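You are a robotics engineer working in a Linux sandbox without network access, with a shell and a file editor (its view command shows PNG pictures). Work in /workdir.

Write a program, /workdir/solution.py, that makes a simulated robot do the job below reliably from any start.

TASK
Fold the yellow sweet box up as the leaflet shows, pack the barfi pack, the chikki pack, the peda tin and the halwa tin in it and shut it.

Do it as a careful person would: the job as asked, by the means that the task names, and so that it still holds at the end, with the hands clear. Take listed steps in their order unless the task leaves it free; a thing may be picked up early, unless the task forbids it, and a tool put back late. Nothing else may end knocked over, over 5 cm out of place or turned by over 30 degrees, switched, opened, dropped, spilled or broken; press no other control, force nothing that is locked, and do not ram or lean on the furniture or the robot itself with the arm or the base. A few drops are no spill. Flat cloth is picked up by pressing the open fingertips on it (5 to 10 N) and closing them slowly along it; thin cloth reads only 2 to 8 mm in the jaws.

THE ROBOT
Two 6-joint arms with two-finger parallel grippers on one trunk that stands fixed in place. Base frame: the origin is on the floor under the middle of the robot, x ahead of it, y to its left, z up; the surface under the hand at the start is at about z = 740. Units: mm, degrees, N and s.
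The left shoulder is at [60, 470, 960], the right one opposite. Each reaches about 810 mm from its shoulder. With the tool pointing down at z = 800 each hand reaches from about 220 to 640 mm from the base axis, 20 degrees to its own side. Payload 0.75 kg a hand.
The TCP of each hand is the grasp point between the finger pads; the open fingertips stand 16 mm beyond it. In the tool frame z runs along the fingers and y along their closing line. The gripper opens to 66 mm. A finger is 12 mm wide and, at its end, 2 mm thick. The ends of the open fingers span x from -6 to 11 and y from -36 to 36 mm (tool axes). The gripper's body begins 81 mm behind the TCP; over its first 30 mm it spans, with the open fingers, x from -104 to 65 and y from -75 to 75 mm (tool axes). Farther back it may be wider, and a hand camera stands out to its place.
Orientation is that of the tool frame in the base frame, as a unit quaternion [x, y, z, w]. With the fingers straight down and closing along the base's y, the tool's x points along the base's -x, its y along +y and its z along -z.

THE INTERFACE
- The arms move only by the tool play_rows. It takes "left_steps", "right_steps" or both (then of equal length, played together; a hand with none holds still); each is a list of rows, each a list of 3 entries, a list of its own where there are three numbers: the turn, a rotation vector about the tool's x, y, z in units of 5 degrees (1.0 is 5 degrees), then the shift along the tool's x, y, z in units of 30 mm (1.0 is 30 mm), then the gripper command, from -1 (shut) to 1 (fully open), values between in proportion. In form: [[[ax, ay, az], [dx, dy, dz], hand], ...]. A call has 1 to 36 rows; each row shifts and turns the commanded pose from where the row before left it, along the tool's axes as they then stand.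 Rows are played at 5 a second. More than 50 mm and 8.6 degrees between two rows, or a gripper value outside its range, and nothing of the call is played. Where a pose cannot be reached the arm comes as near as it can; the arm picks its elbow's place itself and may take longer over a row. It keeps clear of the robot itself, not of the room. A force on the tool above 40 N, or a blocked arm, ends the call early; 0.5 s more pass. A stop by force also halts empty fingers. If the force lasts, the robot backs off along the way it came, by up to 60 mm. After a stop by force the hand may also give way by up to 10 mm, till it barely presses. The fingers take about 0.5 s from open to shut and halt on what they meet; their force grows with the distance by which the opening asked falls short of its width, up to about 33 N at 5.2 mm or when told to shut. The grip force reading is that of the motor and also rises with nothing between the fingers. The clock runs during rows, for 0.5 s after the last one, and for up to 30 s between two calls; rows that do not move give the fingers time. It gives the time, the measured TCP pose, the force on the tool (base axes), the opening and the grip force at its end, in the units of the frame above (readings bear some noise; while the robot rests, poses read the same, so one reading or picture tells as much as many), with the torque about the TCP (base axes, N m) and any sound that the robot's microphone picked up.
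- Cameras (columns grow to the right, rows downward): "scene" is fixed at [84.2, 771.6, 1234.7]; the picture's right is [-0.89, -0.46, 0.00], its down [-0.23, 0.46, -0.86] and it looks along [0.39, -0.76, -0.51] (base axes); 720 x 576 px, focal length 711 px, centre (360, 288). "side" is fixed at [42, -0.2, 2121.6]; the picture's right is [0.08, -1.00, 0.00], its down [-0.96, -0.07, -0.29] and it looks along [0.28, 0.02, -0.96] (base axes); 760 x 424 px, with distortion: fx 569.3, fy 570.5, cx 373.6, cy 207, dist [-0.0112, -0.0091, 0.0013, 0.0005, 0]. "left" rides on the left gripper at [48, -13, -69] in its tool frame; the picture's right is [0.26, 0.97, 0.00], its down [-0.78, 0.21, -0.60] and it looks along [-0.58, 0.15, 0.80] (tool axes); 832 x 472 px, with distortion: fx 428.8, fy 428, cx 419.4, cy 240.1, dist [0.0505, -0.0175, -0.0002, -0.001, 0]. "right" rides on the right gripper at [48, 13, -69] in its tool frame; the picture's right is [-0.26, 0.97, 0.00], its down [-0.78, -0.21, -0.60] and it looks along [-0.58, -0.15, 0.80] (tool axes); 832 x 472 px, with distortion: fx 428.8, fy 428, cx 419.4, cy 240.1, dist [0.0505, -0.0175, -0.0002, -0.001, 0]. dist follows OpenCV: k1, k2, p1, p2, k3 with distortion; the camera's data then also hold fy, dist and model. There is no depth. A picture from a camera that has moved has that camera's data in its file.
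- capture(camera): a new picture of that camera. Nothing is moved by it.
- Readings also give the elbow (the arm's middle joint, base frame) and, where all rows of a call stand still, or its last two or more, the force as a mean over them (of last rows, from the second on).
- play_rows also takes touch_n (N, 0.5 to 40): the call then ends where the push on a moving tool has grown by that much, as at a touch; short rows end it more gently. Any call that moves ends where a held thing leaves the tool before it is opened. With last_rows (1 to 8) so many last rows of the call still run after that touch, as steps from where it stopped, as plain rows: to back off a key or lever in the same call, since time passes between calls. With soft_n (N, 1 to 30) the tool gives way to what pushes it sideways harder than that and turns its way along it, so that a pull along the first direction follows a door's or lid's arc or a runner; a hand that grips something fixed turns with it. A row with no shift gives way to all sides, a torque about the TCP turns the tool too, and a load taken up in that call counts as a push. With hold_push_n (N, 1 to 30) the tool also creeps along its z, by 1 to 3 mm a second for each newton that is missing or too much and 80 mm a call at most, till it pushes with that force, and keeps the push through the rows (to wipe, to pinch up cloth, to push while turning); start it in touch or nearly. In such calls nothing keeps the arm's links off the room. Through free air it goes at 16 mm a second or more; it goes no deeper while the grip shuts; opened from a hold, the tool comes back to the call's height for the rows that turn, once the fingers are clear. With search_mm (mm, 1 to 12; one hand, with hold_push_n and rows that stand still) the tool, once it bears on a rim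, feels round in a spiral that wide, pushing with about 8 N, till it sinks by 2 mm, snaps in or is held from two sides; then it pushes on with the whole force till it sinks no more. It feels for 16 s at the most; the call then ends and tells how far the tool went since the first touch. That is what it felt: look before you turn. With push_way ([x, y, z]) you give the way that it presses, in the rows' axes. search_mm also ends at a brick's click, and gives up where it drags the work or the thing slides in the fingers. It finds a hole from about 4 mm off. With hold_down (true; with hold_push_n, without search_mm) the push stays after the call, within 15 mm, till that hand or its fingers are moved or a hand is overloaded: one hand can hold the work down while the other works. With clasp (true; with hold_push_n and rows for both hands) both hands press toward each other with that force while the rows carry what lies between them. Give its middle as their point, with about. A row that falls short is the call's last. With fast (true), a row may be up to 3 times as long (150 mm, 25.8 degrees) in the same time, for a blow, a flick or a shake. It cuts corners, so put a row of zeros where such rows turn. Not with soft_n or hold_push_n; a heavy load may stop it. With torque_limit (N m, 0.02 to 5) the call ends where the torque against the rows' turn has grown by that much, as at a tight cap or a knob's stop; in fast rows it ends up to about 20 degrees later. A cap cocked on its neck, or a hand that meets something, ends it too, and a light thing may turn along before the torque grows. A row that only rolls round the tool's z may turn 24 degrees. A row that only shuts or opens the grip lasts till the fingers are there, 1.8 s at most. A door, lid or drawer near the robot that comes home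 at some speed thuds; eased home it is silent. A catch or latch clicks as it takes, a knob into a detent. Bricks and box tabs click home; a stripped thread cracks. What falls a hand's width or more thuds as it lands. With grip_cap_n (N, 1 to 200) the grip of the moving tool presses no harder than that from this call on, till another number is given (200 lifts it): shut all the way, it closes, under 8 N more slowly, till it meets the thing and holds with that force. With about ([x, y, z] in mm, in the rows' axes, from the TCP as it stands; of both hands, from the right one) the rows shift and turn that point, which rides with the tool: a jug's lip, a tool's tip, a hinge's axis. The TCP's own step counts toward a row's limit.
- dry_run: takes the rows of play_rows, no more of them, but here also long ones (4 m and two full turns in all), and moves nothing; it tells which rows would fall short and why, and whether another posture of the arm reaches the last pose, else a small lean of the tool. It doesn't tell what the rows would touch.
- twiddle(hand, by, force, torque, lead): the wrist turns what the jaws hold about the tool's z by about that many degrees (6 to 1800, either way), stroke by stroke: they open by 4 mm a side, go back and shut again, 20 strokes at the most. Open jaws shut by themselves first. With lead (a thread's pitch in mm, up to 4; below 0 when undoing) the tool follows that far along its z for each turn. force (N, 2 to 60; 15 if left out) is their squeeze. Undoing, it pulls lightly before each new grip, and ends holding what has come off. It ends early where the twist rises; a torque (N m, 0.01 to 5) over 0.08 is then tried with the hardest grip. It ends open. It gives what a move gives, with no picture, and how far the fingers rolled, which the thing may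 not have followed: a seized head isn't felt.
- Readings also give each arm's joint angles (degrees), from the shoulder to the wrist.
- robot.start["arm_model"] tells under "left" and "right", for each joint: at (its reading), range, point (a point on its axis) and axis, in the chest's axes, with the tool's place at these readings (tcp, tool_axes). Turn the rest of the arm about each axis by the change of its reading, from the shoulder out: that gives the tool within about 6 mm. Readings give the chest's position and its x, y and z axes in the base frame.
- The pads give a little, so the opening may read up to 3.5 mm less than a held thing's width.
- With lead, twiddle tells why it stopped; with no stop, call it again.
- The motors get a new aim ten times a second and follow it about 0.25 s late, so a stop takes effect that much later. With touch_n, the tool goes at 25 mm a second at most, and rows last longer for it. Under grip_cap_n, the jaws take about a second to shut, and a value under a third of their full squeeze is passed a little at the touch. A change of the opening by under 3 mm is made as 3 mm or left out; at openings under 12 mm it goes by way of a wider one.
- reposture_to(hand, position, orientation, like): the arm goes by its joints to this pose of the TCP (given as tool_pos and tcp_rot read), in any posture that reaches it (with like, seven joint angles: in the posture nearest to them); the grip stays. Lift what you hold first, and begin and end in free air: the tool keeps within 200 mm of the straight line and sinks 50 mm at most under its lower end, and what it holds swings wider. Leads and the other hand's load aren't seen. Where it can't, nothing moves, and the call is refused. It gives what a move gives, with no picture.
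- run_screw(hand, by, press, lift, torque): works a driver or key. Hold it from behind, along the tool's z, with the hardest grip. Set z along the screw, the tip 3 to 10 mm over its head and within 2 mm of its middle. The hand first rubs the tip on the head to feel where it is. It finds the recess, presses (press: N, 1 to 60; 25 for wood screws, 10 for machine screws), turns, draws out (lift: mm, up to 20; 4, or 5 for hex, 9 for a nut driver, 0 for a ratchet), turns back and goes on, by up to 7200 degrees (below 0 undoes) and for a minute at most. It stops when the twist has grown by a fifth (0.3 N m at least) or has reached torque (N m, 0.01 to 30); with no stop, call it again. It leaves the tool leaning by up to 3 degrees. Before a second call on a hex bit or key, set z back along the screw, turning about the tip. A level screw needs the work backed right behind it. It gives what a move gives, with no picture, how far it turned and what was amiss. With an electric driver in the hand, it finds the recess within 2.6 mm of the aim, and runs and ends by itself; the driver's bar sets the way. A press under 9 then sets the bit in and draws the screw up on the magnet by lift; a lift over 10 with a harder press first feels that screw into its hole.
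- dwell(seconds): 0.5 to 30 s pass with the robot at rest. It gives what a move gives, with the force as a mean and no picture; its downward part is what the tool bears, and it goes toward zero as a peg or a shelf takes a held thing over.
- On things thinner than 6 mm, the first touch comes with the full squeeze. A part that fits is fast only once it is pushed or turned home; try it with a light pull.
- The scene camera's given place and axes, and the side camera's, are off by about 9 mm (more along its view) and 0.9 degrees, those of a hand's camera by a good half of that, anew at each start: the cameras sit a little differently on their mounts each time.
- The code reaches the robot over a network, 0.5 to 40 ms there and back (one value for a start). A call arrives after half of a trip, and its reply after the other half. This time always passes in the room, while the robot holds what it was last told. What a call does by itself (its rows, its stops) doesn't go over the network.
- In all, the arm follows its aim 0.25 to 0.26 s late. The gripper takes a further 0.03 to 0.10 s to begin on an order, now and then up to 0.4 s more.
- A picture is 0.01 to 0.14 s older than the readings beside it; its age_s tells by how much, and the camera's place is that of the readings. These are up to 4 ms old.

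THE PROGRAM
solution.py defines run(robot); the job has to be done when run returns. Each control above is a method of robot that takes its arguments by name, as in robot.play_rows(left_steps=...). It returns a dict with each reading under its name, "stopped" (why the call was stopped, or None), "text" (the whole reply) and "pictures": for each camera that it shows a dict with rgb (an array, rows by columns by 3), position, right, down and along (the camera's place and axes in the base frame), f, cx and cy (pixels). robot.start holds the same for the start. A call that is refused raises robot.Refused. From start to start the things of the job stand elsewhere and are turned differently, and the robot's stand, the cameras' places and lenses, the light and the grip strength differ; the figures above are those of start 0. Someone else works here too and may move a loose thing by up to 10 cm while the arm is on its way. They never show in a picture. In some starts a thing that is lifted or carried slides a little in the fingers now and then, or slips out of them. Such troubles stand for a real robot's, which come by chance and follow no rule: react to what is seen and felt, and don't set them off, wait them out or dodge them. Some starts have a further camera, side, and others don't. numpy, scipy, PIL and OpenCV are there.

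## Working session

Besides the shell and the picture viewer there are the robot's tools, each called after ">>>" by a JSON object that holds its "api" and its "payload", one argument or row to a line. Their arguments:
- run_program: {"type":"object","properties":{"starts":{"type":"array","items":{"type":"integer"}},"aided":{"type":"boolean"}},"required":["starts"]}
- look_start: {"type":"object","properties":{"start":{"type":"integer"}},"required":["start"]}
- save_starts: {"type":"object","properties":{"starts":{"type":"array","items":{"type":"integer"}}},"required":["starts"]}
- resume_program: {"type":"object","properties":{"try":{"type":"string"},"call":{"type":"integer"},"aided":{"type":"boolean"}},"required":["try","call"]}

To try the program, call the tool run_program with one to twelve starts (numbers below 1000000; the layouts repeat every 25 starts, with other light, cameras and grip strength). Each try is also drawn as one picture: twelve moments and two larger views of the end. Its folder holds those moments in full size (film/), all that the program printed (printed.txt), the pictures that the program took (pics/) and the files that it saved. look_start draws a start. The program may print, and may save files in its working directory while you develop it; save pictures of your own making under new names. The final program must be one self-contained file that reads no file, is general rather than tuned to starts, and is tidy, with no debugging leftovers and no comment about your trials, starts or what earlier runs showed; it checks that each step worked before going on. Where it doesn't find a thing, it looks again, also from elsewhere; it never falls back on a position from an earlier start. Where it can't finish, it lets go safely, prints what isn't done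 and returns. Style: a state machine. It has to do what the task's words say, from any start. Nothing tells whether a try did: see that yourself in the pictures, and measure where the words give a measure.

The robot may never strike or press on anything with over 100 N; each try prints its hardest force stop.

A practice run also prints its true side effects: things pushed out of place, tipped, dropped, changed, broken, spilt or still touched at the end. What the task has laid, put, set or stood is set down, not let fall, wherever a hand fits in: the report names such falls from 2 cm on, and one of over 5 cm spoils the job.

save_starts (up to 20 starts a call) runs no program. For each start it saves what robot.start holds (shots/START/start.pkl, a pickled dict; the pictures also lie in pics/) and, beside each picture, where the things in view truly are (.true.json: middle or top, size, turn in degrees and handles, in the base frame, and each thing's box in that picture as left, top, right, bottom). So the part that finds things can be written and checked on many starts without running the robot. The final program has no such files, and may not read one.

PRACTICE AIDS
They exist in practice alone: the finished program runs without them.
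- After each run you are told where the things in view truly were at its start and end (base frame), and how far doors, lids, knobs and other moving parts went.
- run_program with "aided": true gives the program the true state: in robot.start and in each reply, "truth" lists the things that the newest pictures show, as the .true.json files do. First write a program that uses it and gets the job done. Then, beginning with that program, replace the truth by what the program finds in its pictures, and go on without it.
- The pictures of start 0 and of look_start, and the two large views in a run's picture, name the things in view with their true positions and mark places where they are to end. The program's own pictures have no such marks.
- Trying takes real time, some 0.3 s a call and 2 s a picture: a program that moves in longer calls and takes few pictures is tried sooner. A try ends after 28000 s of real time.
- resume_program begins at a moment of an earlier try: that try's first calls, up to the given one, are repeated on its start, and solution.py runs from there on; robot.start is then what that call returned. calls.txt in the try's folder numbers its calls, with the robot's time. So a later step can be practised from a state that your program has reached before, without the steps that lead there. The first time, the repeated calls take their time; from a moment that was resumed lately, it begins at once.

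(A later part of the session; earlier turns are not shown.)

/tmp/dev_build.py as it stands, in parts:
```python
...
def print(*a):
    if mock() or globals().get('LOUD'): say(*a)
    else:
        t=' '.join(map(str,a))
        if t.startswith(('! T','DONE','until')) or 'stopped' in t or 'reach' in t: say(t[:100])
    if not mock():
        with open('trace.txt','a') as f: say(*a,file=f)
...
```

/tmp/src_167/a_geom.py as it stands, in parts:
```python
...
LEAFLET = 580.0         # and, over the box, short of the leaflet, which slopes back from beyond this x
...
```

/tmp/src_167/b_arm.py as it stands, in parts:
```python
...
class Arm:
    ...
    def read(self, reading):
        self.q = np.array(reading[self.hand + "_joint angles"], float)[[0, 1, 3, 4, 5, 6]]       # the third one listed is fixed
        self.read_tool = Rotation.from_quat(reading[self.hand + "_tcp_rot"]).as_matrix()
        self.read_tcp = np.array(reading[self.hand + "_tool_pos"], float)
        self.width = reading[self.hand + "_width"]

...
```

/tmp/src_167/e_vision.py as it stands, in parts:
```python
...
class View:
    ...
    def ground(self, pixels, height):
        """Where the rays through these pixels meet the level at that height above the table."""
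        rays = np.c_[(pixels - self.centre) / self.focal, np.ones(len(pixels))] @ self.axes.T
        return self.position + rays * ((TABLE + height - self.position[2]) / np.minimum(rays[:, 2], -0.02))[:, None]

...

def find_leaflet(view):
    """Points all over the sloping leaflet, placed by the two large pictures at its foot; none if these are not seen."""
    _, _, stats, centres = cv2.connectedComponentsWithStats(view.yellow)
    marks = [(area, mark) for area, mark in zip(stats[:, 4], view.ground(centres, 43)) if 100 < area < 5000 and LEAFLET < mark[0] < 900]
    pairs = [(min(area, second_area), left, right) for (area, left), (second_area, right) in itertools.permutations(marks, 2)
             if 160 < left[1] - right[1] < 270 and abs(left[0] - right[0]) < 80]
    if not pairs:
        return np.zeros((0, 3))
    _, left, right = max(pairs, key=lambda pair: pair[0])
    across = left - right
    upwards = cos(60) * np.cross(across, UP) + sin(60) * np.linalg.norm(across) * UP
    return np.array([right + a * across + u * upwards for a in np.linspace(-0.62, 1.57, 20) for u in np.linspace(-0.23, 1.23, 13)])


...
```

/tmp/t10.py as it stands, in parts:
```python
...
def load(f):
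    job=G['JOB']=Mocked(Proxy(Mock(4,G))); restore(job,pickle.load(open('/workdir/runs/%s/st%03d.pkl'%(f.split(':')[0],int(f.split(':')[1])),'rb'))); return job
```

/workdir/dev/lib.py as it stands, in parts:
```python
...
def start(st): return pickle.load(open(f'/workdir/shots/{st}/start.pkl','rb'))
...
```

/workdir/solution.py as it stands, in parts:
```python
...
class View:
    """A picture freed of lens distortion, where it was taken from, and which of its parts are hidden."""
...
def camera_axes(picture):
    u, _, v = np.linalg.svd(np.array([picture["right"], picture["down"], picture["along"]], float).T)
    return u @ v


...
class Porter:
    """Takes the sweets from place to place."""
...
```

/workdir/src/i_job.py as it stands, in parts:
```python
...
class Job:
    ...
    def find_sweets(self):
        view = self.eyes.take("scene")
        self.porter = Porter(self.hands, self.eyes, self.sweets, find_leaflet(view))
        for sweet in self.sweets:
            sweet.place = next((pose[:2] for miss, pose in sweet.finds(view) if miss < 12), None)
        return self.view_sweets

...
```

```bash
cd /workdir; cat src/f_eyes.py | head -120; cat /tmp/lf2.py
```

```text
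class Eyes:
    """Takes pictures, and keeps what is known of the cameras' true places."""

    def __init__(self, rig):
        self.rig = rig
        self.mounts = {}
        for hand, arm in rig.arms.items():
            picture = rig.robot.start["pictures"][hand]
            self.mounts[hand] = (arm.read_tool.T @ (np.array(picture["position"]) - arm.read_tcp) + TO_TCP * UP,
                                 arm.read_tool.T @ camera_axes(picture))
        picture = rig.robot.start["pictures"]["scene"]
        self.scene = (np.array(picture["position"], float), camera_axes(picture))
        self.finger_margin = 45

    def camera(self, hand, q, errors=None):
        """Place and axes of a hand's camera at these joint readings."""
        arm = self.rig.arms[hand]
        errors = arm.errors if errors is None else errors
        wrist, tool = arm.wrist(q, errors)
        shift, axes = self.mounts[hand]
        return wrist + tool @ (shift + errors[6:9]), tool @ rot(errors[9:12]) @ axes

    def spot(self, hand, target, bearing, slope, distance, roll=0.0):
        """The spot from which the hand's camera, at that bearing and slope from the target, sees it beyond the fingers."""
        shift, axes = self.mounts[hand]
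        eye = target + distance * (sin(slope) * heading(bearing) + cos(slope) * UP)
        along, right = -sin(slope - 9) * heading(bearing) - cos(slope - 9) * UP, heading(bearing + 90)
        tool = rot(along * roll) @ np.array([right, np.cross(along, right), along]).T @ axes.T
        return Spot(eye - tool @ (shift - TO_TIP * UP), tool, 66)

    def survey(self, hand, frame, count):
        """Spots all over the flat blank with joint angles as unlike as may be, in the order of the wrist's roll."""
        spots = [self.spot(hand, frame.place((0, y, 0)), *sight) for y in (-60, 50, 160)
                 for sight in itertools.product(range(0, 360, 30), (16, 38, 60), (230, 320), (-18, 0, 18))]
        spots = [spot for spot in spots if spot.tip[2] > TABLE + 75 and SIGN[hand] * spot.tip[1] < 150
                 and (spot.points() @ (1, 0, -0.55)).max() < LEAFLET - 0.55 * TABLE - 30
                 and spot.points()[:, 0].min() > BENCH + 20 and self.rig.room(hand, [spot]) > 15]
        joints = np.array([self.rig.arms[hand].joints_for(spot.tip, spot.tool) for spot in spots])
        scaled, chosen = joints / joints.std(0), [int(joints[:, 5].argmin())]
        while len(chosen) < count:
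            chosen.append(int(np.linalg.norm(scaled[:, None] - scaled[chosen], axis=2).min(1).argmax()))
        return [spots[k] for k in sorted(chosen, key=lambda k: joints[k, 5])]

    def take(self, name, doubt=(1.0, 0.15)):
        return self.view(name, self.rig.robot.capture(camera=name)["pictures"][name], doubt)

    def view(self, name, picture, doubt):
        view = View(picture, *(self.camera(name, self.rig.arms[name].q) if name in HANDS else self.scene), doubt)
        ball = 42.0 * np.vstack([np.eye(3), -np.eye(3)])
        for hand, arm in self.rig.arms.items():
            spot = self.rig.actual(hand)
            for side in (-1, 1):
                for k in range(len(FINGER) - 1):
                    view.hide(spot.tip + finger_points(spot.opening, side, FINGER[k:k + 2]) @ spot.tool.T,
                              self.finger_margin if hand == name else 5)
            if hand != name:
                wrist, _, elbow, _ = forward(hand, arm.q + arm.errors[:6])
                for body in (spot.points()[48:], np.vstack([wrist + ball, elbow + ball]), np.vstack([elbow + ball, shoulder(hand) + ball])):
                    view.hide(body, 5)
        return view

    def calibrate(self, sightings, frame, scene_view):
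        """Finds the arms' and cameras' errors, and returns the blank's true place, from where the cameras stood over it."""
        def misses(values):
            true = Frame(*values[-3:], frame.lid_side)
            back = frame.axes @ true.axes.T
            errors, result = dict(zip(HANDS, values[:-3].reshape(2, -1))), []
            for hand, q, (seen_position, seen_axes), weights in sightings:
                position, axes = self.camera(hand, q, errors[hand])
                miss = weights @ np.r_[frame.place(true.local(position)) - seen_position, rot_vector(back @ axes @ seen_axes.T)]
                result.append(miss / (1 + miss @ miss / 25) ** 0.4 if robust else miss)
            return np.r_[np.concatenate(result), values[:-3] / np.tile(ARM_DOUBT, 2)]

        values = np.r_[np.zeros(2 * len(ARM_DOUBT)), frame.origin[:2], frame.yaw]
        for robust in (False, True):
            values = least_squares(misses, values, max_nfev=8, xtol=1e-4).x
        for arm, errors in zip(self.rig.arms.values(), values[:-3].reshape(2, -1)):
            arm.errors = errors
        frame = Frame(*values[-3:], frame.lid_side)
        scene_view.doubt = np.repeat([9.0, 0.9], 3)
        seen = sighting(scene_view, frame)
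        self.scene, self.finger_margin = seen[0] if seen else self.scene, 12
        return frame


def camera_axes(picture):
    u, _, v = np.linalg.svd(np.array([picture["right"], picture["down"], picture["along"]], float).T)
    return u @ v


def sighting(view, frame):
    """The camera's pose as the flat blank shows it, and the weights of its errors; None if the blank doesn't fit."""
    fit = Fit([view], frame, {}, (0.01, 0.01, 0.01), {})
    fit.search()
    fit.refine((40, 30, 24, 16, 12, 8, 6, 4, 4))
    if fit.agreement < 0.7:
        return None
    spread = np.linalg.inv(fit.information + np.diag(view.doubt ** -2.0)) + np.diag(np.repeat([0.5, 0.1], 3) ** 2)
    return view.pose(fit.values[-6:]), np.linalg.inv(np.linalg.cholesky(spread))
import pickle,glob,json,os,sys,numpy as np
from PIL import Image
G={}; exec(open('/tmp/solution_171.py').read(),G); globals().update(G)
def pic(f):
    p=json.load(open(f[:-4]+'.json')); p['rgb']=np.array(Image.open(f).convert('RGB')); return p
def best(view):
    _,lab,stats,centres=cv2.connectedComponentsWithStats(view.yellow)
    marks=[(a,m,k) for k,(a,m) in enumerate(zip(stats[:,4],view.ground(centres,43))) if 100<a<5000 and LEAFLET<m[0]<900]
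    pairs=[(min(a,b),l,r,a,b) for (a,l,_),(b,r,_) in itertools.permutations(marks,2) if 160<l[1]-r[1]<270 and abs(l[0]-r[0])<80]
    if not pairs: return '-'
    s,l,r,a,b=max(pairs,key=lambda p:p[0])
    return '%4d %4d (%d,%d)(%d,%d)'%(a,b,*l[:2],*r[:2])
runs=sorted(glob.glob('runs/1[67][179]_start*')+glob.glob('runs/153_start*')+glob.glob('runs/154_start*'),key=lambda r:int(r.split('start')[1])%25)
for r in runs:
    sc=sorted(glob.glob(r+'/pics/*scene.png'))
    if len(sc)<4: continue
    out=[]
    for f in (sc[0],sc[3]):
        p=pic(f); out.append('%-36s'%best(View(p,np.array(p['position'],float),camera_axes(p),(1,1))))
    print('%2d'%(int(r.split('start')[1])%25),r[-3:],*out)
```

```bash
cd /workdir; python3 - <<'E'
import re
p='src/e_vision.py'; s=open(p).read()
old=s[s.index('def find_leaflet(view):'):s.index('    if not pairs:\n        return np.zeros((0, 3))')]
new='''def find_leaflet(views):
    """Points all over the sloping leaflet, placed by the two large pictures at its foot in the view that shows them best;
    none if these are not seen."""
    pairs = []
    for view in views:
        _, _, stats, centres = cv2.connectedComponentsWithStats(view.yellow)
        marks = [(area, mark) for area, mark in zip(stats[:, 4], view.ground(centres, 43)) if 280 < area < 5000 and LEAFLET < mark[0] < 900]
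        pairs += [(min(area, second_area), left, right) for (area, left), (second_area, right) in itertools.permutations(marks, 2)
                  if 160 < left[1] - right[1] < 270 and abs(left[0] - right[0]) < 80]
'''
s=s.replace(old,new); open(p,'w').write(s)
E
sed -n 1,75p src/i_job.py; grep -n "class View" -A45 src/e_vision.py
```

```text
# ---------------------------------------------------------------- the job

MIDDLE = np.array([400.0, 0.0, TABLE])
FOR_WALLS, FOR_LID, FOR_PACKING = (397, -30), (400, -60), (370, 15)     # where the box is worked on: x, and y towards the lid
SIDES = {"near": -1, "far": 1}
BERTHS = ((35, -16, 0), (-36, -17, 0), (30, 39.5, 90), (-30, 39.5, 90))     # x, y and heading of each sweet in the box


class Job:
    """The states of the job. Each one does one thing, looks at what came of it and returns the state to go on with."""

    def __init__(self, robot):
        self.rig = Rig(robot)
        self.eyes = Eyes(self.rig)
        self.sweets = list_sweets()
        self.hands = self.porter = self.table_ends = None
        self.state = self.find_blank
        self.tries, self.doubts, self.last_seen, self.fold_to, self.locked = Counter(), {}, {}, {}, ()

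    def work(self):
        stops = 0
        while self.state:
            try:
                if stops:
                    self.recover(stops)
                    stops = 0
                self.state = self.state()
            except Stopped as reason:
                print("Starting the step '%s' over: %s" % (self.step(), reason))
                stops += 1

    def step(self):
        return self.state.__name__.replace("_", " ")

    def attempt(self, what, limit):
        """Counts a try, and returns how many went before it."""
        self.tries[what] += 1
        if self.tries[what] > limit:
            raise Trouble("could not " + what)
        return self.tries[what] - 1

    def recover(self, stops):
        self.attempt("move the arms freely", 40)
        if "other arm" in self.rig.reply["text"]:
            self.rig.shrink_back(self.rig.upper_first()[stops % 3 == 0])
        self.withdraw()
        if self.porter:
            self.look()

    def withdraw(self):
        """Sets down what is held, and takes one hand after the other away from the work."""
        for sweet in self.sweets:
            if sweet.held_by:
                self.porter.set_down(sweet)
        for hand in self.rig.upper_first():
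            if self.hands:
                self.hands.let_go(hand)
            self.stand_aside([hand])

    def stand_aside(self, hands):
        self.rig.rise(hands, 190)
        self.rig.travel({hand: Spot((380, -370 * SIGN[hand], TABLE + 230), DOWN, 66) for hand in hands})

    # ------------------------------------------------------------ looking

    def expect(self, name, angle, doubt):
        """Notes what the next move should make of a crease, and returns its angle so far."""
        before, self.hands.angles[name], self.doubts[name] = self.hands.angles[name], angle, doubt
        return before

    def look(self):
        """Looks at the box from both ends and from the side, and finds its place and the angles of its creases."""
        hands, eyes = self.hands, self.eyes
5:class View:
6-    """A picture freed of lens distortion, where it was taken from, and which of its parts are hidden."""
7-
8-    def __init__(self, picture, position, axes, doubt):
9-        self.position, self.axes = position, axes
10-        self.doubt = np.repeat(doubt, 3)        # of its place (mm) and its axes (degrees)
11-        self.focal = np.array([picture["f"], picture.get("fy", picture["f"])])
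12-        self.centre = np.array([picture["cx"], picture["cy"]])
13-        lens = np.array([[self.focal[0], 0, self.centre[0]], [0, self.focal[1], self.centre[1]], [0, 0, 1]])
14-        distortion = np.array(picture.get("dist", np.zeros(5)), float)
15-        self.rgb = cv2.GaussianBlur(cv2.undistort(picture["rgb"], lens, distortion).astype(np.float32), (0, 0), 0.8)
16-        red, green, blue = cv2.split(self.rgb)
17-        self.chroma = np.minimum(red, 1.25 * green) - blue
18-        self.yellow = (self.chroma > 0.42 * self.rgb.max(2) + 3).astype(np.uint8)
19-        inside = cv2.undistort(np.full(red.shape, 255, np.uint8), lens, distortion)
20-        self.hidden = cv2.dilate((inside < 250).astype(np.uint8), np.ones((5, 5)))
21-
22-    def pose(self, error):
23-        return self.position + error[:3], rot(error[3:]) @ self.axes
24-
25-    def project(self, points, error=np.zeros(6)):
26-        position, axes = self.pose(error)
27-        seen = (points - position) @ axes
28-        return seen[:, :2] / np.maximum(seen[:, 2:], 5.0) * self.focal + self.centre
29-
30-    def ground(self, pixels, height):
31-        """Where the rays through these pixels meet the level at that height above the table."""
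32-        rays = np.c_[(pixels - self.centre) / self.focal, np.ones(len(pixels))] @ self.axes.T
33-        return self.position + rays * ((TABLE + height - self.position[2]) / np.minimum(rays[:, 2], -0.02))[:, None]
34-
35-    def hide(self, points, margin):
36-        ahead = points[(points - self.position) @ self.axes[:, 2] > 5]
37-        if len(ahead) > 2:
38-            hull = cv2.convexHull(self.project(ahead).astype(np.int32))
39-            cv2.fillConvexPoly(self.hidden, hull, 1)
40-            cv2.polylines(self.hidden, [hull], True, 1, 2 * margin)
41-
42-
43-def sample(image, pixels, outside):
44-    x, y = (np.atleast_2d(pixels[..., k]).astype(np.float32) for k in (0, 1))
45-    return cv2.remap(image, x, y, cv2.INTER_LINEAR, borderValue=outside).reshape(pixels.shape[:-1])
46-
47-
48-class Rims:
49-    """Points along the outlines of the base, of its two slots and of the other panels."""
50-
```

```bash
cd /workdir; python3 - <<'E'
p='src/i_job.py'; s=open(p).read()
s=s.replace('''        self.porter = Porter(self.hands, self.eyes, self.sweets, find_leaflet(view))
''','''        first_view = self.eyes.view("scene", self.rig.robot.start["pictures"]["scene"], (1.0, 0.15))
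        self.porter = Porter(self.hands, self.eyes, self.sweets, find_leaflet([first_view, view]))
''')
open(p,'w').write(s)
E
cat src/*.py > solution.py; cp solution.py /tmp/solution_173.py; python3 -m pyflakes solution.py 2>&1 | head
cat > /tmp/lf3.py <<'E'
import pickle,glob,json,os,sys,numpy as np
from PIL import Image
G={}; exec(open('/workdir/solution.py').read(),G); globals().update(G)
def pic(f):
    p=json.load(open(f[:-4]+'.json')); p['rgb']=np.array(Image.open(f).convert('RGB')); return p
runs=sorted(glob.glob('runs/1[67][179]_start*')+glob.glob('runs/168_start*')+glob.glob('runs/153_start*')+glob.glob('runs/154_start*'),key=lambda r:int(r.split('start')[1])%25)
for r in runs:
    sc=sorted(glob.glob(r+'/pics/*scene.png'))
    if len(sc)<4: continue
    vs=[]
    for f in (sc[0],sc[3]):
        p=pic(f); vs.append(View(p,np.array(p['position'],float),camera_axes(p),(1,1)))
    L=find_leaflet(vs)
    print('%2d'%(int(r.split('start')[1])%25),r[-3:],len(L),L.min(0).round() if len(L) else '',L.max(0).round() if len(L) else '')
E
python3 /tmp/lf3.py
```

```text
python3.13: No module named pyflakes
 0 600 260 [ 633. -254.  743.] [786. 189. 998.]
 0 400 260 [ 592. -174.  747.] [738. 227. 976.]
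 1 601 260 [ 631. -212.  744.] [814. 229. 992.]
 1 401 260 [ 665. -192.  735.] [ 909.  351. 1038.]
 1 351 260 [ 669. -212.  743.] [847. 241. 999.]
 2 402 260 [ 713. -149.  741.] [ 930.  335. 1010.]
 2 427 260 [684. -95. 747.] [878. 315. 975.]
 3 603 260 [ 625. -227.  741.] [ 797.  236. 1005.]
 3 403 260 [ 637. -206.  743.] [810. 240. 996.]
 4 504 260 [ 610. -378.  745.] [838.  64. 988.]
 4 004 260 [ 621. -394.  743.] [845.  67. 998.]
 5 505 260 [ 593. -180.  743.] [837. 285. 998.]
 6 406 260 [ 690. -277.  741.] [ 859.  190. 1008.]
 6 406 260 [ 690. -277.  741.] [ 859.  190. 1008.]
 6 206 260 [ 686. -284.  743.] [860. 164. 996.]
 7 607 260 [ 598. -335.  744.] [769. 105. 993.]
 7 507 260 [ 639. -285.  735.] [ 833.  247. 1039.]
 7 207 260 [ 608. -358.  743.] [784.  87. 995.]
 8 408 260 [ 672. -151.  746.] [806. 251. 978.]
 8 408 260 [ 672. -152.  746.] [807. 251. 979.]
 8 208 260 [ 694. -253.  742.] [ 848.  203. 1004.]
 9 509 260 [ 706. -294.  743.] [915. 158. 995.]
 9 609 260 [ 655. -241.  746.] [859. 188. 983.]
 9 209 260 [ 685. -185.  747.] [877. 221. 973.]
10 510 260 [ 618. -300.  745.] [816. 134. 987.]
10 210 260 [ 619. -347.  745.] [820.  87. 986.]
11 411 260 [ 706. -360.  742.] [ 924.  113. 1004.]
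11 611 260 [ 674. -348.  742.] [ 896.  124. 1004.]
11 411 260 [ 706. -360.  742.] [ 924.  113. 1004.]
11 211 260 [ 743. -385.  743.] [945.  70. 997.]
12 512 260 [ 614. -284.  744.] [828. 158. 989.]
12 212 260 [ 613. -306.  743.] [836. 155. 998.]
13 413 260 [ 647. -287.  741.] [ 864.  189. 1006.]
13 613 260 [ 619. -249.  744.] [832. 198. 992.]
13 213 260 [ 626. -244.  743.] [836. 211. 996.]
14 514 260 [ 670. -285.  741.] [ 839.  183. 1008.]
14 214 260 [ 646. -306.  744.] [810. 131. 992.]
15 415 260 [ 651. -348.  736.] [ 845.  175. 1034.]
15 615 260 [ 585. -400.  743.] [777.  56. 998.]
15 415 260 [ 651. -348.  736.] [ 845.  175. 1034.]
15 215 260 [ 651. -377.  740.] [ 841.  103. 1012.]
16 516 260 [ 584. -265.  745.] [755. 162. 986.]
16 216 260 [ 627. -313.  742.] [ 792.  143. 1002.]
17 417 260 [ 725. -365.  745.] [889.  56. 984.]
17 217 260 [ 770. -281.  744.] [943. 157. 992.]
17 617 260 [ 774. -231.  747.] [924. 175. 978.]
17 217 260 [ 770. -281.  744.] [943. 157. 992.]
18 518 260 [ 677. -287.  739.] [ 862.  205. 1018.]
18 218 260 [ 656. -328.  741.] [ 830.  136. 1005.]
19 619 260 [ 663. -272.  738.] [ 833.  224. 1024.]
19 144 260 [ 636. -260.  740.] [ 820.  217. 1011.]
19 519 260 [ 669. -236.  739.] [ 849.  258. 1021.]
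19 219 260 [ 643. -285.  742.] [ 811.  171. 1002.]
20 520 260 [ 668. -165.  736.] [ 869.  360. 1034.]
20 220 260 [ 634. -200.  737.] [ 834.  311. 1027.]
21 221 260 [ 642. -219.  742.] [ 835.  246. 1003.]
21 421 260 [590. -82. 749.] [771. 308. 965.]
21 221 260 [ 642. -219.  742.] [ 835.  246. 1003.]
22 622 260 [ 664. -318.  741.] [ 850.  156. 1009.]
22 122 260 [ 656. -336.  742.] [ 831.  121. 1002.]
22 422 260 [ 645. -321.  743.] [821. 126. 996.]
22 222 260 [ 641. -353.  742.] [ 818.  109. 1004.]
23 523 260 [ 625. -232.  744.] [777. 204. 994.]
23 223 260 [ 590. -333.  729.] [ 897.  285. 1070.]
24 624 260 [ 587. -392.  745.] [789.  45. 988.]
24 224 260 [ 603. -379.  742.] [ 810.   91. 1004.]
```

>>> {"api": "run_program", "payload": {
  "starts": [702,704,705,706,708,710,712,713,714,716,718,720]
}}

```text
start 702: the program ran to its end; ended at 1559 s after 616 calls; force stops 0; side effects: none; picture: runs/173_start702/film.png
truly, at the start (base frame, mm): yellow sweet box middle [481.0, -45.0, 741.0], turned -2.0 degrees; barfi pack middle [458.0, -296.0, 751.0], turned -58.0 degrees; yellow sweet box inside top [481.0, -43.0, 743.0], turned -2.0 degrees; chikki pack middle [691.0, -195.0, 750.0], turned -165.0 degrees; peda tin middle [585.0, 444.0, 751.0], turned 37.0 degrees; halwa tin middle [490.0, 383.0, 751.0], turned 15.0 degrees; yellow sweet box left front ear middle [371.0, -139.0, 741.0], turned to -0.0 degrees (shut 90.0, open 0.0); yellow sweet box front wall middle [478.0, -142.0, 741.0], turned to -0.0 degrees (shut 90.0, open 0.0); yellow sweet box wall top middle [477.0, -171.0, 741.0], turned to -0.0 degrees (shut 90.0, open 0.0); yellow sweet box left side middle [374.0, -41.0, 741.0], turned to -0.0 degrees (shut 90.0, open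 0.0); yellow sweet box inner wall middle [476.0, -199.0, 741.0], turned to -0.0 degrees (shut 90.0, open 0.0); yellow sweet box right front ear middle [584.0, -146.0, 741.0], turned to -0.0 degrees (shut 90.0, open 0.0); yellow sweet box left back ear middle [377.0, 55.0, 741.0], turned to 0.0 degrees (shut 90.0, open 0.0); yellow sweet box back wall middle [484.0, 52.0, 741.0], turned to -0.0 degrees (shut 90.0, open 0.0); yellow sweet box right side middle [588.0, -48.0, 741.0], turned to -0.0 degrees (shut 90.0, open 0.0); yellow sweet box left lid wing middle [391.0, 150.0, 741.0], turned to 0.0 degrees (shut 90.0, open 0.0)
truly, at the end (base frame, mm): yellow sweet box middle [374.0, 10.0, 741.0], turned 0.0 degrees; yellow sweet box inside top [374.0, 12.0, 743.0], turned 0.0 degrees; chikki pack middle [336.0, -7.0, 753.0], turned -179.0 degrees; peda tin middle [404.0, 52.0, 754.0], turned 35.0 degrees; halwa tin middle [341.0, 51.0, 754.0], turned 15.0 degrees; yellow sweet box back wall middle [374.0, 83.0, 767.0], turned to 87.6 degrees (shut 90.0, open 0.0); yellow sweet box right back ear middle [427.0, 79.0, 767.0], turned to 89.4 degrees (shut 90.0, open 0.0); yellow sweet box left back ear middle [321.0, 78.0, 767.0], turned to 89.4 degrees (shut 90.0, open 0.0); yellow sweet box wall top middle [375.0, -59.0, 793.0], turned to 89.2 degrees (shut 90.0, open 0.0); yellow sweet box front wall middle [375.0, -62.0, 767.0], turned to 89.5 degrees (shut 90.0, open 0.0); yellow sweet box inner wall middle [375.0, -55.0, 767.0], turned to 91.2 degrees (shut 90.0, open 0.0); yellow sweet box right front ear middle [427.0, -58.0, 767.0], turned to 89.6 degrees (shut 90.0, open 0.0); yellow sweet box left front ear middle [322.0, -59.0, 767.0], turned to 89.6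 degrees (shut 90.0, open 0.0); yellow sweet box lid flap middle [375.0, -51.0, 769.0], turned to 85.1 degrees (shut 90.0, open 0.0); yellow sweet box lid middle [374.0, 17.0, 791.0], turned to 93.3 degrees (shut 90.0, open 0.0); yellow sweet box right lid wing middle [450.0, 15.0, 772.0], turned to 94.9 degrees (shut 90.0, open 0.0)
truly, parts that move: yellow sweet box left front ear turns from 90 (shut) to 0 (open) degrees: -0 at the start, -63.2 to 170 on the way, 89.6 at the end; yellow sweet box front wall turns from 90 (shut) to 0 (open) degrees: -0 at the start, -0.2 to 90.6 on the way, 89.5 at the end; yellow sweet box wall top turns from 90 (shut) to 0 (open) degrees: -0 at the start, -0 to 94 on the way, 89.2 at the end; yellow sweet box left side turns from 90 (shut) to 0 (open) degrees: -0 at the start, -0 to 156.2 on the way, 89.1 at the end; yellow sweet box inner wall turns from 90 (shut) to 0 (open) degrees: -0 at the start, -0 to 135.7 on the way, 91.2 at the end; yellow sweet box right front ear turns from 90 (shut) to 0 (open) degrees: -0 at the start, -27.9 to 172 on the way, 89.6 at the end; yellow sweet box left back ear turns from 90 (shut) to 0 (open) degrees: 0 at the start, -63.2 to 172 on the way, 89.4 at the end; yellow sweet box back wall turns from 90 (shut) to 0 (open) degrees: -0 at the start, -1.1 to 90.5 on the way, 87.6 at the end
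The box is folded, packed and shut.

start 704: the program ran to its end; ended at 1591 s after 630 calls; force stops 1, the hardest at 40 N; side effects: none; picture: runs/173_start704/film.png
truly, at the start (base frame, mm): yellow sweet box middle [381.0, -28.0, 741.0], turned 13.0 degrees; barfi pack middle [377.0, -422.0, 751.0], turned -134.0 degrees; yellow sweet box inside top [381.0, -26.0, 743.0], turned 13.0 degrees; chikki pack middle [495.0, -452.0, 750.0], turned -146.0 degrees; peda tin middle [536.0, 279.0, 751.0], turned -115.0 degrees; halwa tin middle [580.0, 379.0, 751.0], turned -88.0 degrees; yellow sweet box inner wall middle [417.0, -178.0, 741.0], turned to -0.0 degrees (shut 90.0, open 0.0); yellow sweet box wall top middle [410.0, -150.0, 741.0], turned to -0.0 degrees (shut 90.0, open 0.0); yellow sweet box front wall middle [404.0, -122.0, 741.0], turned to -0.0 degrees (shut 90.0, open 0.0); yellow sweet box left front ear middle [300.0, -147.0, 741.0], turned to -0.0 degrees (shut 90.0, open 0.0); yellow sweet box back wall middle [359.0, 67.0, 741.0], turned to -0.0 degrees (shut 90.0, open 0.0); yellow sweet box lid middle [338.0, 157.0, 741.0], turned to -0.0 degrees (shut 90.0, open 0.0); yellow sweet box left back ear middle [255.0, 42.0, 741.0], turned to 0.0 degrees (shut 90.0, open 0.0); yellow sweet box left lid wing middle [243.0, 137.0, 741.0], turned to 0.0 degrees (shut 90.0, open 0.0); yellow sweet box right front ear middle [508.0, -98.0, 741.0], turned to -0.0 degrees (shut 90.0, open 0.0); yellow sweet box right lid wing middle [431.0, 182.0, 741.0], turned to 0.0 degrees (shut 90.0, open 0.0)
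truly, at the end (base frame, mm): yellow sweet box middle [374.0, 8.0, 741.0], turned 1.0 degrees; barfi pack middle [412.0, -9.0, 754.0], turned -180.0 degrees; yellow sweet box inside top [374.0, 10.0, 743.0], turned 1.0 degrees; chikki pack middle [336.0, -10.0, 753.0], turned -179.0 degrees; peda tin middle [406.0, 42.0, 754.0], turned -114.0 degrees; halwa tin middle [342.0, 48.0, 754.0], turned -88.0 degrees; yellow sweet box wall top middle [375.0, -60.0, 793.0], turned to 88.9 degrees (shut 90.0, open 0.0); yellow sweet box back wall middle [373.0, 81.0, 767.0], turned to 87.5 degrees (shut 90.0, open 0.0); yellow sweet box right back ear middle [426.0, 77.0, 767.0], turned to 89.4 degrees (shut 90.0, open 0.0); yellow sweet box front wall middle [375.0, -64.0, 767.0], turned to 89.4 degrees (shut 90.0, open 0.0); yellow sweet box left back ear middle [320.0, 76.0, 767.0], turned to 89.5 degrees (shut 90.0, open 0.0); yellow sweet box right front ear middle [427.0, -60.0, 767.0], turned to 89.6 degrees (shut 90.0, open 0.0); yellow sweet box inner wall middle [375.0, -56.0, 767.0], turned to 90.3 degrees (shut 90.0, open 0.0); yellow sweet box lid flap middle [375.0, -52.0, 772.0], turned to 87.4 degrees (shut 90.0, open 0.0); yellow sweet box left front ear middle [322.0, -61.0, 767.0], turned to 89.6 degrees (shut 90.0, open 0.0); yellow sweet box lid middle [374.0, 15.0, 793.0], turned to 92.2 degrees (shut 90.0, open 0.0)
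truly, parts that move: yellow sweet box inner wall turns from 90 (shut) to 0 (open) degrees: -0 at the start, -0 to 128.1 on the way, 90.3 at the end; yellow sweet box wall top turns from 90 (shut) to 0 (open) degrees: -0 at the start, -0 to 92.9 on the way, 88.9 at the end; yellow sweet box front wall turns from 90 (shut) to 0 (open) degrees: -0 at the start, -0.2 to 90.5 on the way, 89.4 at the end; yellow sweet box left front ear turns from 90 (shut) to 0 (open) degrees: -0 at the start, -68.4 to 172 on the way, 89.6 at the end; yellow sweet box back wall turns from 90 (shut) to 0 (open) degrees: -0 at the start, -1.1 to 90.6 on the way, 87.5 at the end; yellow sweet box lid turns from 90 (shut) to 0 (open) degrees: -0 at the start, -1.1 to 92.3 on the way, 92.2 at the end; yellow sweet box left back ear turns from 90 (shut) to 0 (open) degrees: 0 at the start, -68.4 to 171.5 on the way, 89.5 at the end; yellow sweet box left lid wing turns from 90 (shut) to 0 (open) degrees: 0 at the start, 0 to 162.8 on the way, 93.3 at the end
Starting the step 'fold wings' over: stopped in row 3 (left hand): the force on the tool passed its limit at 40 N (the readings are from after the stop); the commanded pose is now the measured one
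The box is folded, packed and shut.

start 705: the program ran to its end; ended at 1514 s after 610 calls; force stops 0; side effects: none; picture: runs/173_start705/film.png
truly, at the start (base frame, mm): yellow sweet box middle [418.0, 35.0, 741.0], turned -30.0 degrees; barfi pack middle [331.0, -399.0, 751.0], turned -109.0 degrees; yellow sweet box inside top [418.0, 36.0, 743.0], turned -30.0 degrees; chikki pack middle [494.0, -307.0, 750.0], turned 118.0 degrees; peda tin middle [520.0, 355.0, 751.0], turned -73.0 degrees; halwa tin middle [342.0, 288.0, 751.0], turned -138.0 degrees; yellow sweet box left back ear middle [373.0, 172.0, 741.0], turned to 0.0 degrees (shut 90.0, open 0.0); yellow sweet box left lid wing middle [431.0, 249.0, 741.0], turned to 0.0 degrees (shut 90.0, open 0.0); yellow sweet box left side middle [325.0, 88.0, 741.0], turned to -0.0 degrees (shut 90.0, open 0.0); yellow sweet box back wall middle [466.0, 119.0, 741.0], turned to -0.0 degrees (shut 90.0, open 0.0); yellow sweet box inner wall middle [340.0, -99.0, 741.0], turned to -0.0 degrees (shut 90.0, open 0.0); yellow sweet box lid middle [512.0, 198.0, 741.0], turned to -0.0 degrees (shut 90.0, open 0.0); yellow sweet box wall top middle [354.0, -75.0, 741.0], turned to -0.0 degrees (shut 90.0, open 0.0); yellow sweet box front wall middle [369.0, -50.0, 741.0], turned to -0.0 degrees (shut 90.0, open 0.0); yellow sweet box right front ear middle [461.0, -103.0, 741.0], turned to -0.0 degrees (shut 90.0, open 0.0); yellow sweet box lid flap middle [556.0, 274.0, 741.0], turned to 0.0 degrees (shut 90.0, open 0.0)
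truly, at the end (base frame, mm): yellow sweet box middle [374.0, 2.0, 741.0], turned 1.0 degrees; barfi pack middle [411.0, -13.0, 754.0], turned -179.0 degrees; yellow sweet box inside top [374.0, 3.0, 743.0], turned 1.0 degrees; chikki pack middle [339.0, -16.0, 753.0], turned -178.0 degrees; peda tin middle [404.0, 44.0, 754.0], turned -73.0 degrees; halwa tin middle [342.0, 42.0, 754.0], turned -142.0 degrees; yellow sweet box wall top middle [375.0, -67.0, 793.0], turned to 89.6 degrees (shut 90.0, open 0.0); yellow sweet box back wall middle [372.0, 74.0, 767.0], turned to 87.5 degrees (shut 90.0, open 0.0); yellow sweet box front wall middle [375.0, -70.0, 767.0], turned to 89.5 degrees (shut 90.0, open 0.0); yellow sweet box right back ear middle [425.0, 71.0, 767.0], turned to 89.4 degrees (shut 90.0, open 0.0); yellow sweet box inner wall middle [375.0, -64.0, 767.0], turned to 90.8 degrees (shut 90.0, open 0.0); yellow sweet box left front ear middle [322.0, -68.0, 767.0], turned to 89.6 degrees (shut 90.0, open 0.0); yellow sweet box left back ear middle [319.0, 69.0, 767.0], turned to 89.4 degrees (shut 90.0, open 0.0); yellow sweet box lid flap middle [375.0, -59.0, 771.0], turned to 86.0 degrees (shut 90.0, open 0.0); yellow sweet box right front ear middle [427.0, -66.0, 767.0], turned to 89.6 degrees (shut 90.0, open 0.0); yellow sweet box lid middle [373.0, 9.0, 792.0], turned to 92.5 degrees (shut 90.0, open 0.0)
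truly, parts that move: yellow sweet box left back ear turns from 90 (shut) to 0 (open) degrees: 0 at the start, -70.5 to 166.9 on the way, 89.4 at the end; yellow sweet box left lid wing turns from 90 (shut) to 0 (open) degrees: 0 at the start, 0 to 163.5 on the way, 93.7 at the end; yellow sweet box left side turns from 90 (shut) to 0 (open) degrees: -0 at the start, -0 to 158.4 on the way, 89.6 at the end; yellow sweet box back wall turns from 90 (shut) to 0 (open) degrees: -0 at the start, -0.7 to 90.5 on the way, 87.5 at the end; yellow sweet box inner wall turns from 90 (shut) to 0 (open) degrees: -0 at the start, -0 to 133.4 on the way, 90.8 at the end; yellow sweet box lid turns from 90 (shut) to 0 (open) degrees: -0 at the start, -0.9 to 92.6 on the way, 92.5 at the end; yellow sweet box wall top turns from 90 (shut) to 0 (open) degrees: -0 at the start, -0 to 93.1 on the way, 89.6 at the end; yellow sweet box front wall turns from 90 (shut) to 0 (open) degrees: -0 at the start, -0.2 to 90.6 on the way, 89.5 at the end
The box is folded, packed and shut.

start 706: the program ran to its end; ended at 1367 s after 546 calls; force stops 0; side effects: none; picture: runs/173_start706/film.png
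truly, at the start (base frame, mm): yellow sweet box middle [452.0, -90.0, 741.0], turned 28.0 degrees; barfi pack middle [431.0, -435.0, 751.0], turned -175.0 degrees; yellow sweet box inside top [451.0, -89.0, 743.0], turned 28.0 degrees; chikki pack middle [326.0, -334.0, 750.0], turned 68.0 degrees; peda tin middle [360.0, 347.0, 751.0], turned -160.0 degrees; halwa tin middle [334.0, 253.0, 751.0], turned 147.0 degrees; yellow sweet box left front ear middle [404.0, -227.0, 741.0], turned to -0.0 degrees (shut 90.0, open 0.0); yellow sweet box lid middle [363.0, 76.0, 741.0], turned to 0.0 degrees (shut 90.0, open 0.0); yellow sweet box lid flap middle [321.0, 153.0, 741.0], turned to 0.0 degrees (shut 90.0, open 0.0); yellow sweet box left side middle [358.0, -141.0, 741.0], turned to -0.0 degrees (shut 90.0, open 0.0); yellow sweet box left lid wing middle [276.0, 33.0, 741.0], turned to 0.0 degrees (shut 90.0, open 0.0); yellow sweet box right lid wing middle [446.0, 125.0, 741.0], turned to 0.0 degrees (shut 90.0, open 0.0); yellow sweet box back wall middle [406.0, -5.0, 741.0], turned to -0.0 degrees (shut 90.0, open 0.0); yellow sweet box front wall middle [498.0, -176.0, 741.0], turned to -0.0 degrees (shut 90.0, open 0.0); yellow sweet box wall top middle [512.0, -202.0, 741.0], turned to -0.0 degrees (shut 90.0, open 0.0); yellow sweet box left back ear middle [312.0, -56.0, 741.0], turned to 0.0 degrees (shut 90.0, open 0.0)
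truly, at the end (base frame, mm): yellow sweet box middle [371.0, 15.0, 741.0], turned 0.0 degrees; barfi pack middle [405.0, 1.0, 754.0], turned 179.0 degrees; yellow sweet box inside top [371.0, 17.0, 743.0], turned 0.0 degrees; chikki pack middle [331.0, -1.0, 753.0], turned -1.0 degrees; peda tin middle [408.0, 53.0, 754.0], turned -160.0 degrees; halwa tin middle [345.0, 56.0, 754.0], turned 146.0 degrees; yellow sweet box back wall middle [372.0, 88.0, 767.0], turned to 87.6 degrees (shut 90.0, open 0.0); yellow sweet box wall top middle [371.0, -54.0, 792.0], turned to 92.7 degrees (shut 90.0, open 0.0); yellow sweet box left back ear middle [319.0, 84.0, 767.0], turned to 89.5 degrees (shut 90.0, open 0.0); yellow sweet box right back ear middle [425.0, 83.0, 767.0], turned to 89.7 degrees (shut 90.0, open 0.0); yellow sweet box front wall middle [371.0, -57.0, 767.0], turned to 89.5 degrees (shut 90.0, open 0.0); yellow sweet box right front ear middle [423.0, -54.0, 767.0], turned to 89.6 degrees (shut 90.0, open 0.0); yellow sweet box inner wall middle [371.0, -50.0, 767.0], turned to 87.5 degrees (shut 90.0, open 0.0); yellow sweet box left front ear middle [318.0, -53.0, 767.0], turned to 89.6 degrees (shut 90.0, open 0.0); yellow sweet box lid flap middle [371.0, -46.0, 769.0], turned to 85.2 degrees (shut 90.0, open 0.0); yellow sweet box lid middle [371.0, 22.0, 791.0], turned to 93.4 degrees (shut 90.0, open 0.0)
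truly, parts that move: yellow sweet box left front ear turns from 90 (shut) to 0 (open) degrees: -0 at the start, -68.9 to 172 on the way, 89.6 at the end; yellow sweet box lid turns from 90 (shut) to 0 (open) degrees: 0 at the start, -0.9 to 95.1 on the way, 93.4 at the end; yellow sweet box lid flap turns from 90 (shut) to 0 (open) degrees: 0 at the start, 0 to 114.4 on the way, 85.2 at the end; yellow sweet box left side turns from 90 (shut) to 0 (open) degrees: -0 at the start, -0 to 157.9 on the way, 89.6 at the end; yellow sweet box left lid wing turns from 90 (shut) to 0 (open) degrees: 0 at the start, 0 to 162.7 on the way, 95.6 at the end; yellow sweet box right lid wing turns from 90 (shut) to 0 (open) degrees: 0 at the start, 0 to 169 on the way, 91 at the end; yellow sweet box back wall turns from 90 (shut) to 0 (open) degrees: -0 at the start, -0.6 to 90.6 on the way, 87.6 at the end; yellow sweet box front wall turns from 90 (shut) to 0 (open) degrees: -0 at the start, -0.2 to 90.6 on the way, 89.5 at the end
The box is folded, packed and shut.

start 708: the program ran to its end; ended at 1395 s after 543 calls; force stops 0; side effects: none; picture: runs/173_start708/film.png
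truly, at the start (base frame, mm): yellow sweet box middle [423.0, -68.0, 741.0], turned 0.0 degrees; barfi pack middle [488.0, -401.0, 751.0], turned -99.0 degrees; yellow sweet box inside top [423.0, -67.0, 743.0], turned 0.0 degrees; chikki pack middle [600.0, -330.0, 750.0], turned 40.0 degrees; peda tin middle [649.0, 301.0, 751.0], turned 93.0 degrees; halwa tin middle [473.0, 346.0, 751.0], turned -29.0 degrees; yellow sweet box lid middle [422.0, 121.0, 741.0], turned to 0.0 degrees (shut 90.0, open 0.0); yellow sweet box left lid wing middle [326.0, 124.0, 741.0], turned to 0.0 degrees (shut 90.0, open 0.0); yellow sweet box lid flap middle [422.0, 208.0, 741.0], turned to 0.0 degrees (shut 90.0, open 0.0); yellow sweet box front wall middle [423.0, -166.0, 741.0], turned to -0.0 degrees (shut 90.0, open 0.0); yellow sweet box wall top middle [423.0, -194.0, 741.0], turned to -0.0 degrees (shut 90.0, open 0.0); yellow sweet box back wall middle [423.0, 29.0, 741.0], turned to -0.0 degrees (shut 90.0, open 0.0); yellow sweet box left front ear middle [316.0, -166.0, 741.0], turned to -0.0 degrees (shut 90.0, open 0.0); yellow sweet box inner wall middle [423.0, -223.0, 741.0], turned to -0.0 degrees (shut 90.0, open 0.0); yellow sweet box right lid wing middle [519.0, 124.0, 741.0], turned to 0.0 degrees (shut 90.0, open 0.0); yellow sweet box left back ear middle [316.0, 28.0, 741.0], turned to 0.0 degrees (shut 90.0, open 0.0)
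truly, at the end (base frame, mm): yellow sweet box middle [376.0, 8.0, 741.0], turned 0.0 degrees; barfi pack middle [412.0, -5.0, 754.0], turned 180.0 degrees; yellow sweet box inside top [376.0, 9.0, 743.0], turned 0.0 degrees; chikki pack middle [339.0, -10.0, 753.0], turned 0.0 degrees; peda tin middle [410.0, 49.0, 754.0], turned 153.0 degrees; halwa tin middle [348.0, 50.0, 754.0], turned -28.0 degrees; yellow sweet box back wall middle [377.0, 80.0, 767.0], turned to 87.5 degrees (shut 90.0, open 0.0); yellow sweet box right back ear middle [430.0, 76.0, 767.0], turned to 89.4 degrees (shut 90.0, open 0.0); yellow sweet box wall top middle [376.0, -61.0, 793.0], turned to 88.5 degrees (shut 90.0, open 0.0); yellow sweet box left back ear middle [323.0, 76.0, 767.0], turned to 89.4 degrees (shut 90.0, open 0.0); yellow sweet box front wall middle [376.0, -64.0, 767.0], turned to 89.5 degrees (shut 90.0, open 0.0); yellow sweet box right front ear middle [429.0, -61.0, 767.0], turned to 89.6 degrees (shut 90.0, open 0.0); yellow sweet box inner wall middle [376.0, -57.0, 768.0], turned to 91.8 degrees (shut 90.0, open 0.0); yellow sweet box lid flap middle [376.0, -53.0, 772.0], turned to 86.5 degrees (shut 90.0, open 0.0); yellow sweet box left front ear middle [324.0, -61.0, 767.0], turned to 89.6 degrees (shut 90.0, open 0.0); yellow sweet box lid middle [376.0, 15.0, 793.0], turned to 92.2 degrees (shut 90.0, open 0.0)
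truly, parts that move: yellow sweet box lid turns from 90 (shut) to 0 (open) degrees: 0 at the start, -1 to 92.2 on the way, 92.2 at the end; yellow sweet box left lid wing turns from 90 (shut) to 0 (open) degrees: 0 at the start, 0 to 160.5 on the way, 94.3 at the end; yellow sweet box lid flap turns from 90 (shut) to 0 (open) degrees: 0 at the start, 0 to 110.6 on the way, 86.5 at the end; yellow sweet box front wall turns from 90 (shut) to 0 (open) degrees: -0 at the start, -0.2 to 90.6 on the way, 89.5 at the end; yellow sweet box wall top turns from 90 (shut) to 0 (open) degrees: -0 at the start, -0 to 91.6 on the way, 88.5 at the end; yellow sweet box back wall turns from 90 (shut) to 0 (open) degrees: -0 at the start, -0.5 to 90.5 on the way, 87.5 at the end; yellow sweet box left front ear turns from 90 (shut) to 0 (open) degrees: -0 at the start, -71 to 172 on the way, 89.6 at the end; yellow sweet box inner wall turns from 90 (shut) to 0 (open) degrees: -0 at the start, -0 to 133.6 on the way, 91.8 at the end
The box is folded, packed and shut.

start 710: the program ran to its end; ended at 1624 s after 645 calls; force stops 0; side effects: none; picture: runs/173_start710/film.png
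truly, at the start (base frame, mm): yellow sweet box middle [434.0, -116.0, 741.0], turned 12.0 degrees; barfi pack middle [447.0, -443.0, 751.0], turned -180.0 degrees; yellow sweet box inside top [433.0, -114.0, 743.0], turned 12.0 degrees; chikki pack middle [638.0, -433.0, 750.0], turned 127.0 degrees; peda tin middle [523.0, 321.0, 751.0], turned 35.0 degrees; halwa tin middle [334.0, 274.0, 751.0], turned -97.0 degrees; yellow sweet box lid flap middle [376.0, 155.0, 741.0], turned to 0.0 degrees (shut 90.0, open 0.0); yellow sweet box left lid wing middle [299.0, 52.0, 741.0], turned to 0.0 degrees (shut 90.0, open 0.0); yellow sweet box lid middle [394.0, 69.0, 741.0], turned to -0.0 degrees (shut 90.0, open 0.0); yellow sweet box back wall middle [413.0, -21.0, 741.0], turned to -0.0 degrees (shut 90.0, open 0.0); yellow sweet box right lid wing middle [487.0, 93.0, 741.0], turned to 0.0 degrees (shut 90.0, open 0.0); yellow sweet box left back ear middle [309.0, -44.0, 741.0], turned to 0.0 degrees (shut 90.0, open 0.0); yellow sweet box left front ear middle [350.0, -234.0, 741.0], turned to -0.0 degrees (shut 90.0, open 0.0); yellow sweet box left side middle [329.0, -138.0, 741.0], turned to -0.0 degrees (shut 90.0, open 0.0); yellow sweet box front wall middle [454.0, -211.0, 741.0], turned to -0.0 degrees (shut 90.0, open 0.0); yellow sweet box right back ear middle [518.0, 1.0, 741.0], turned to 0.0 degrees (shut 90.0, open 0.0)
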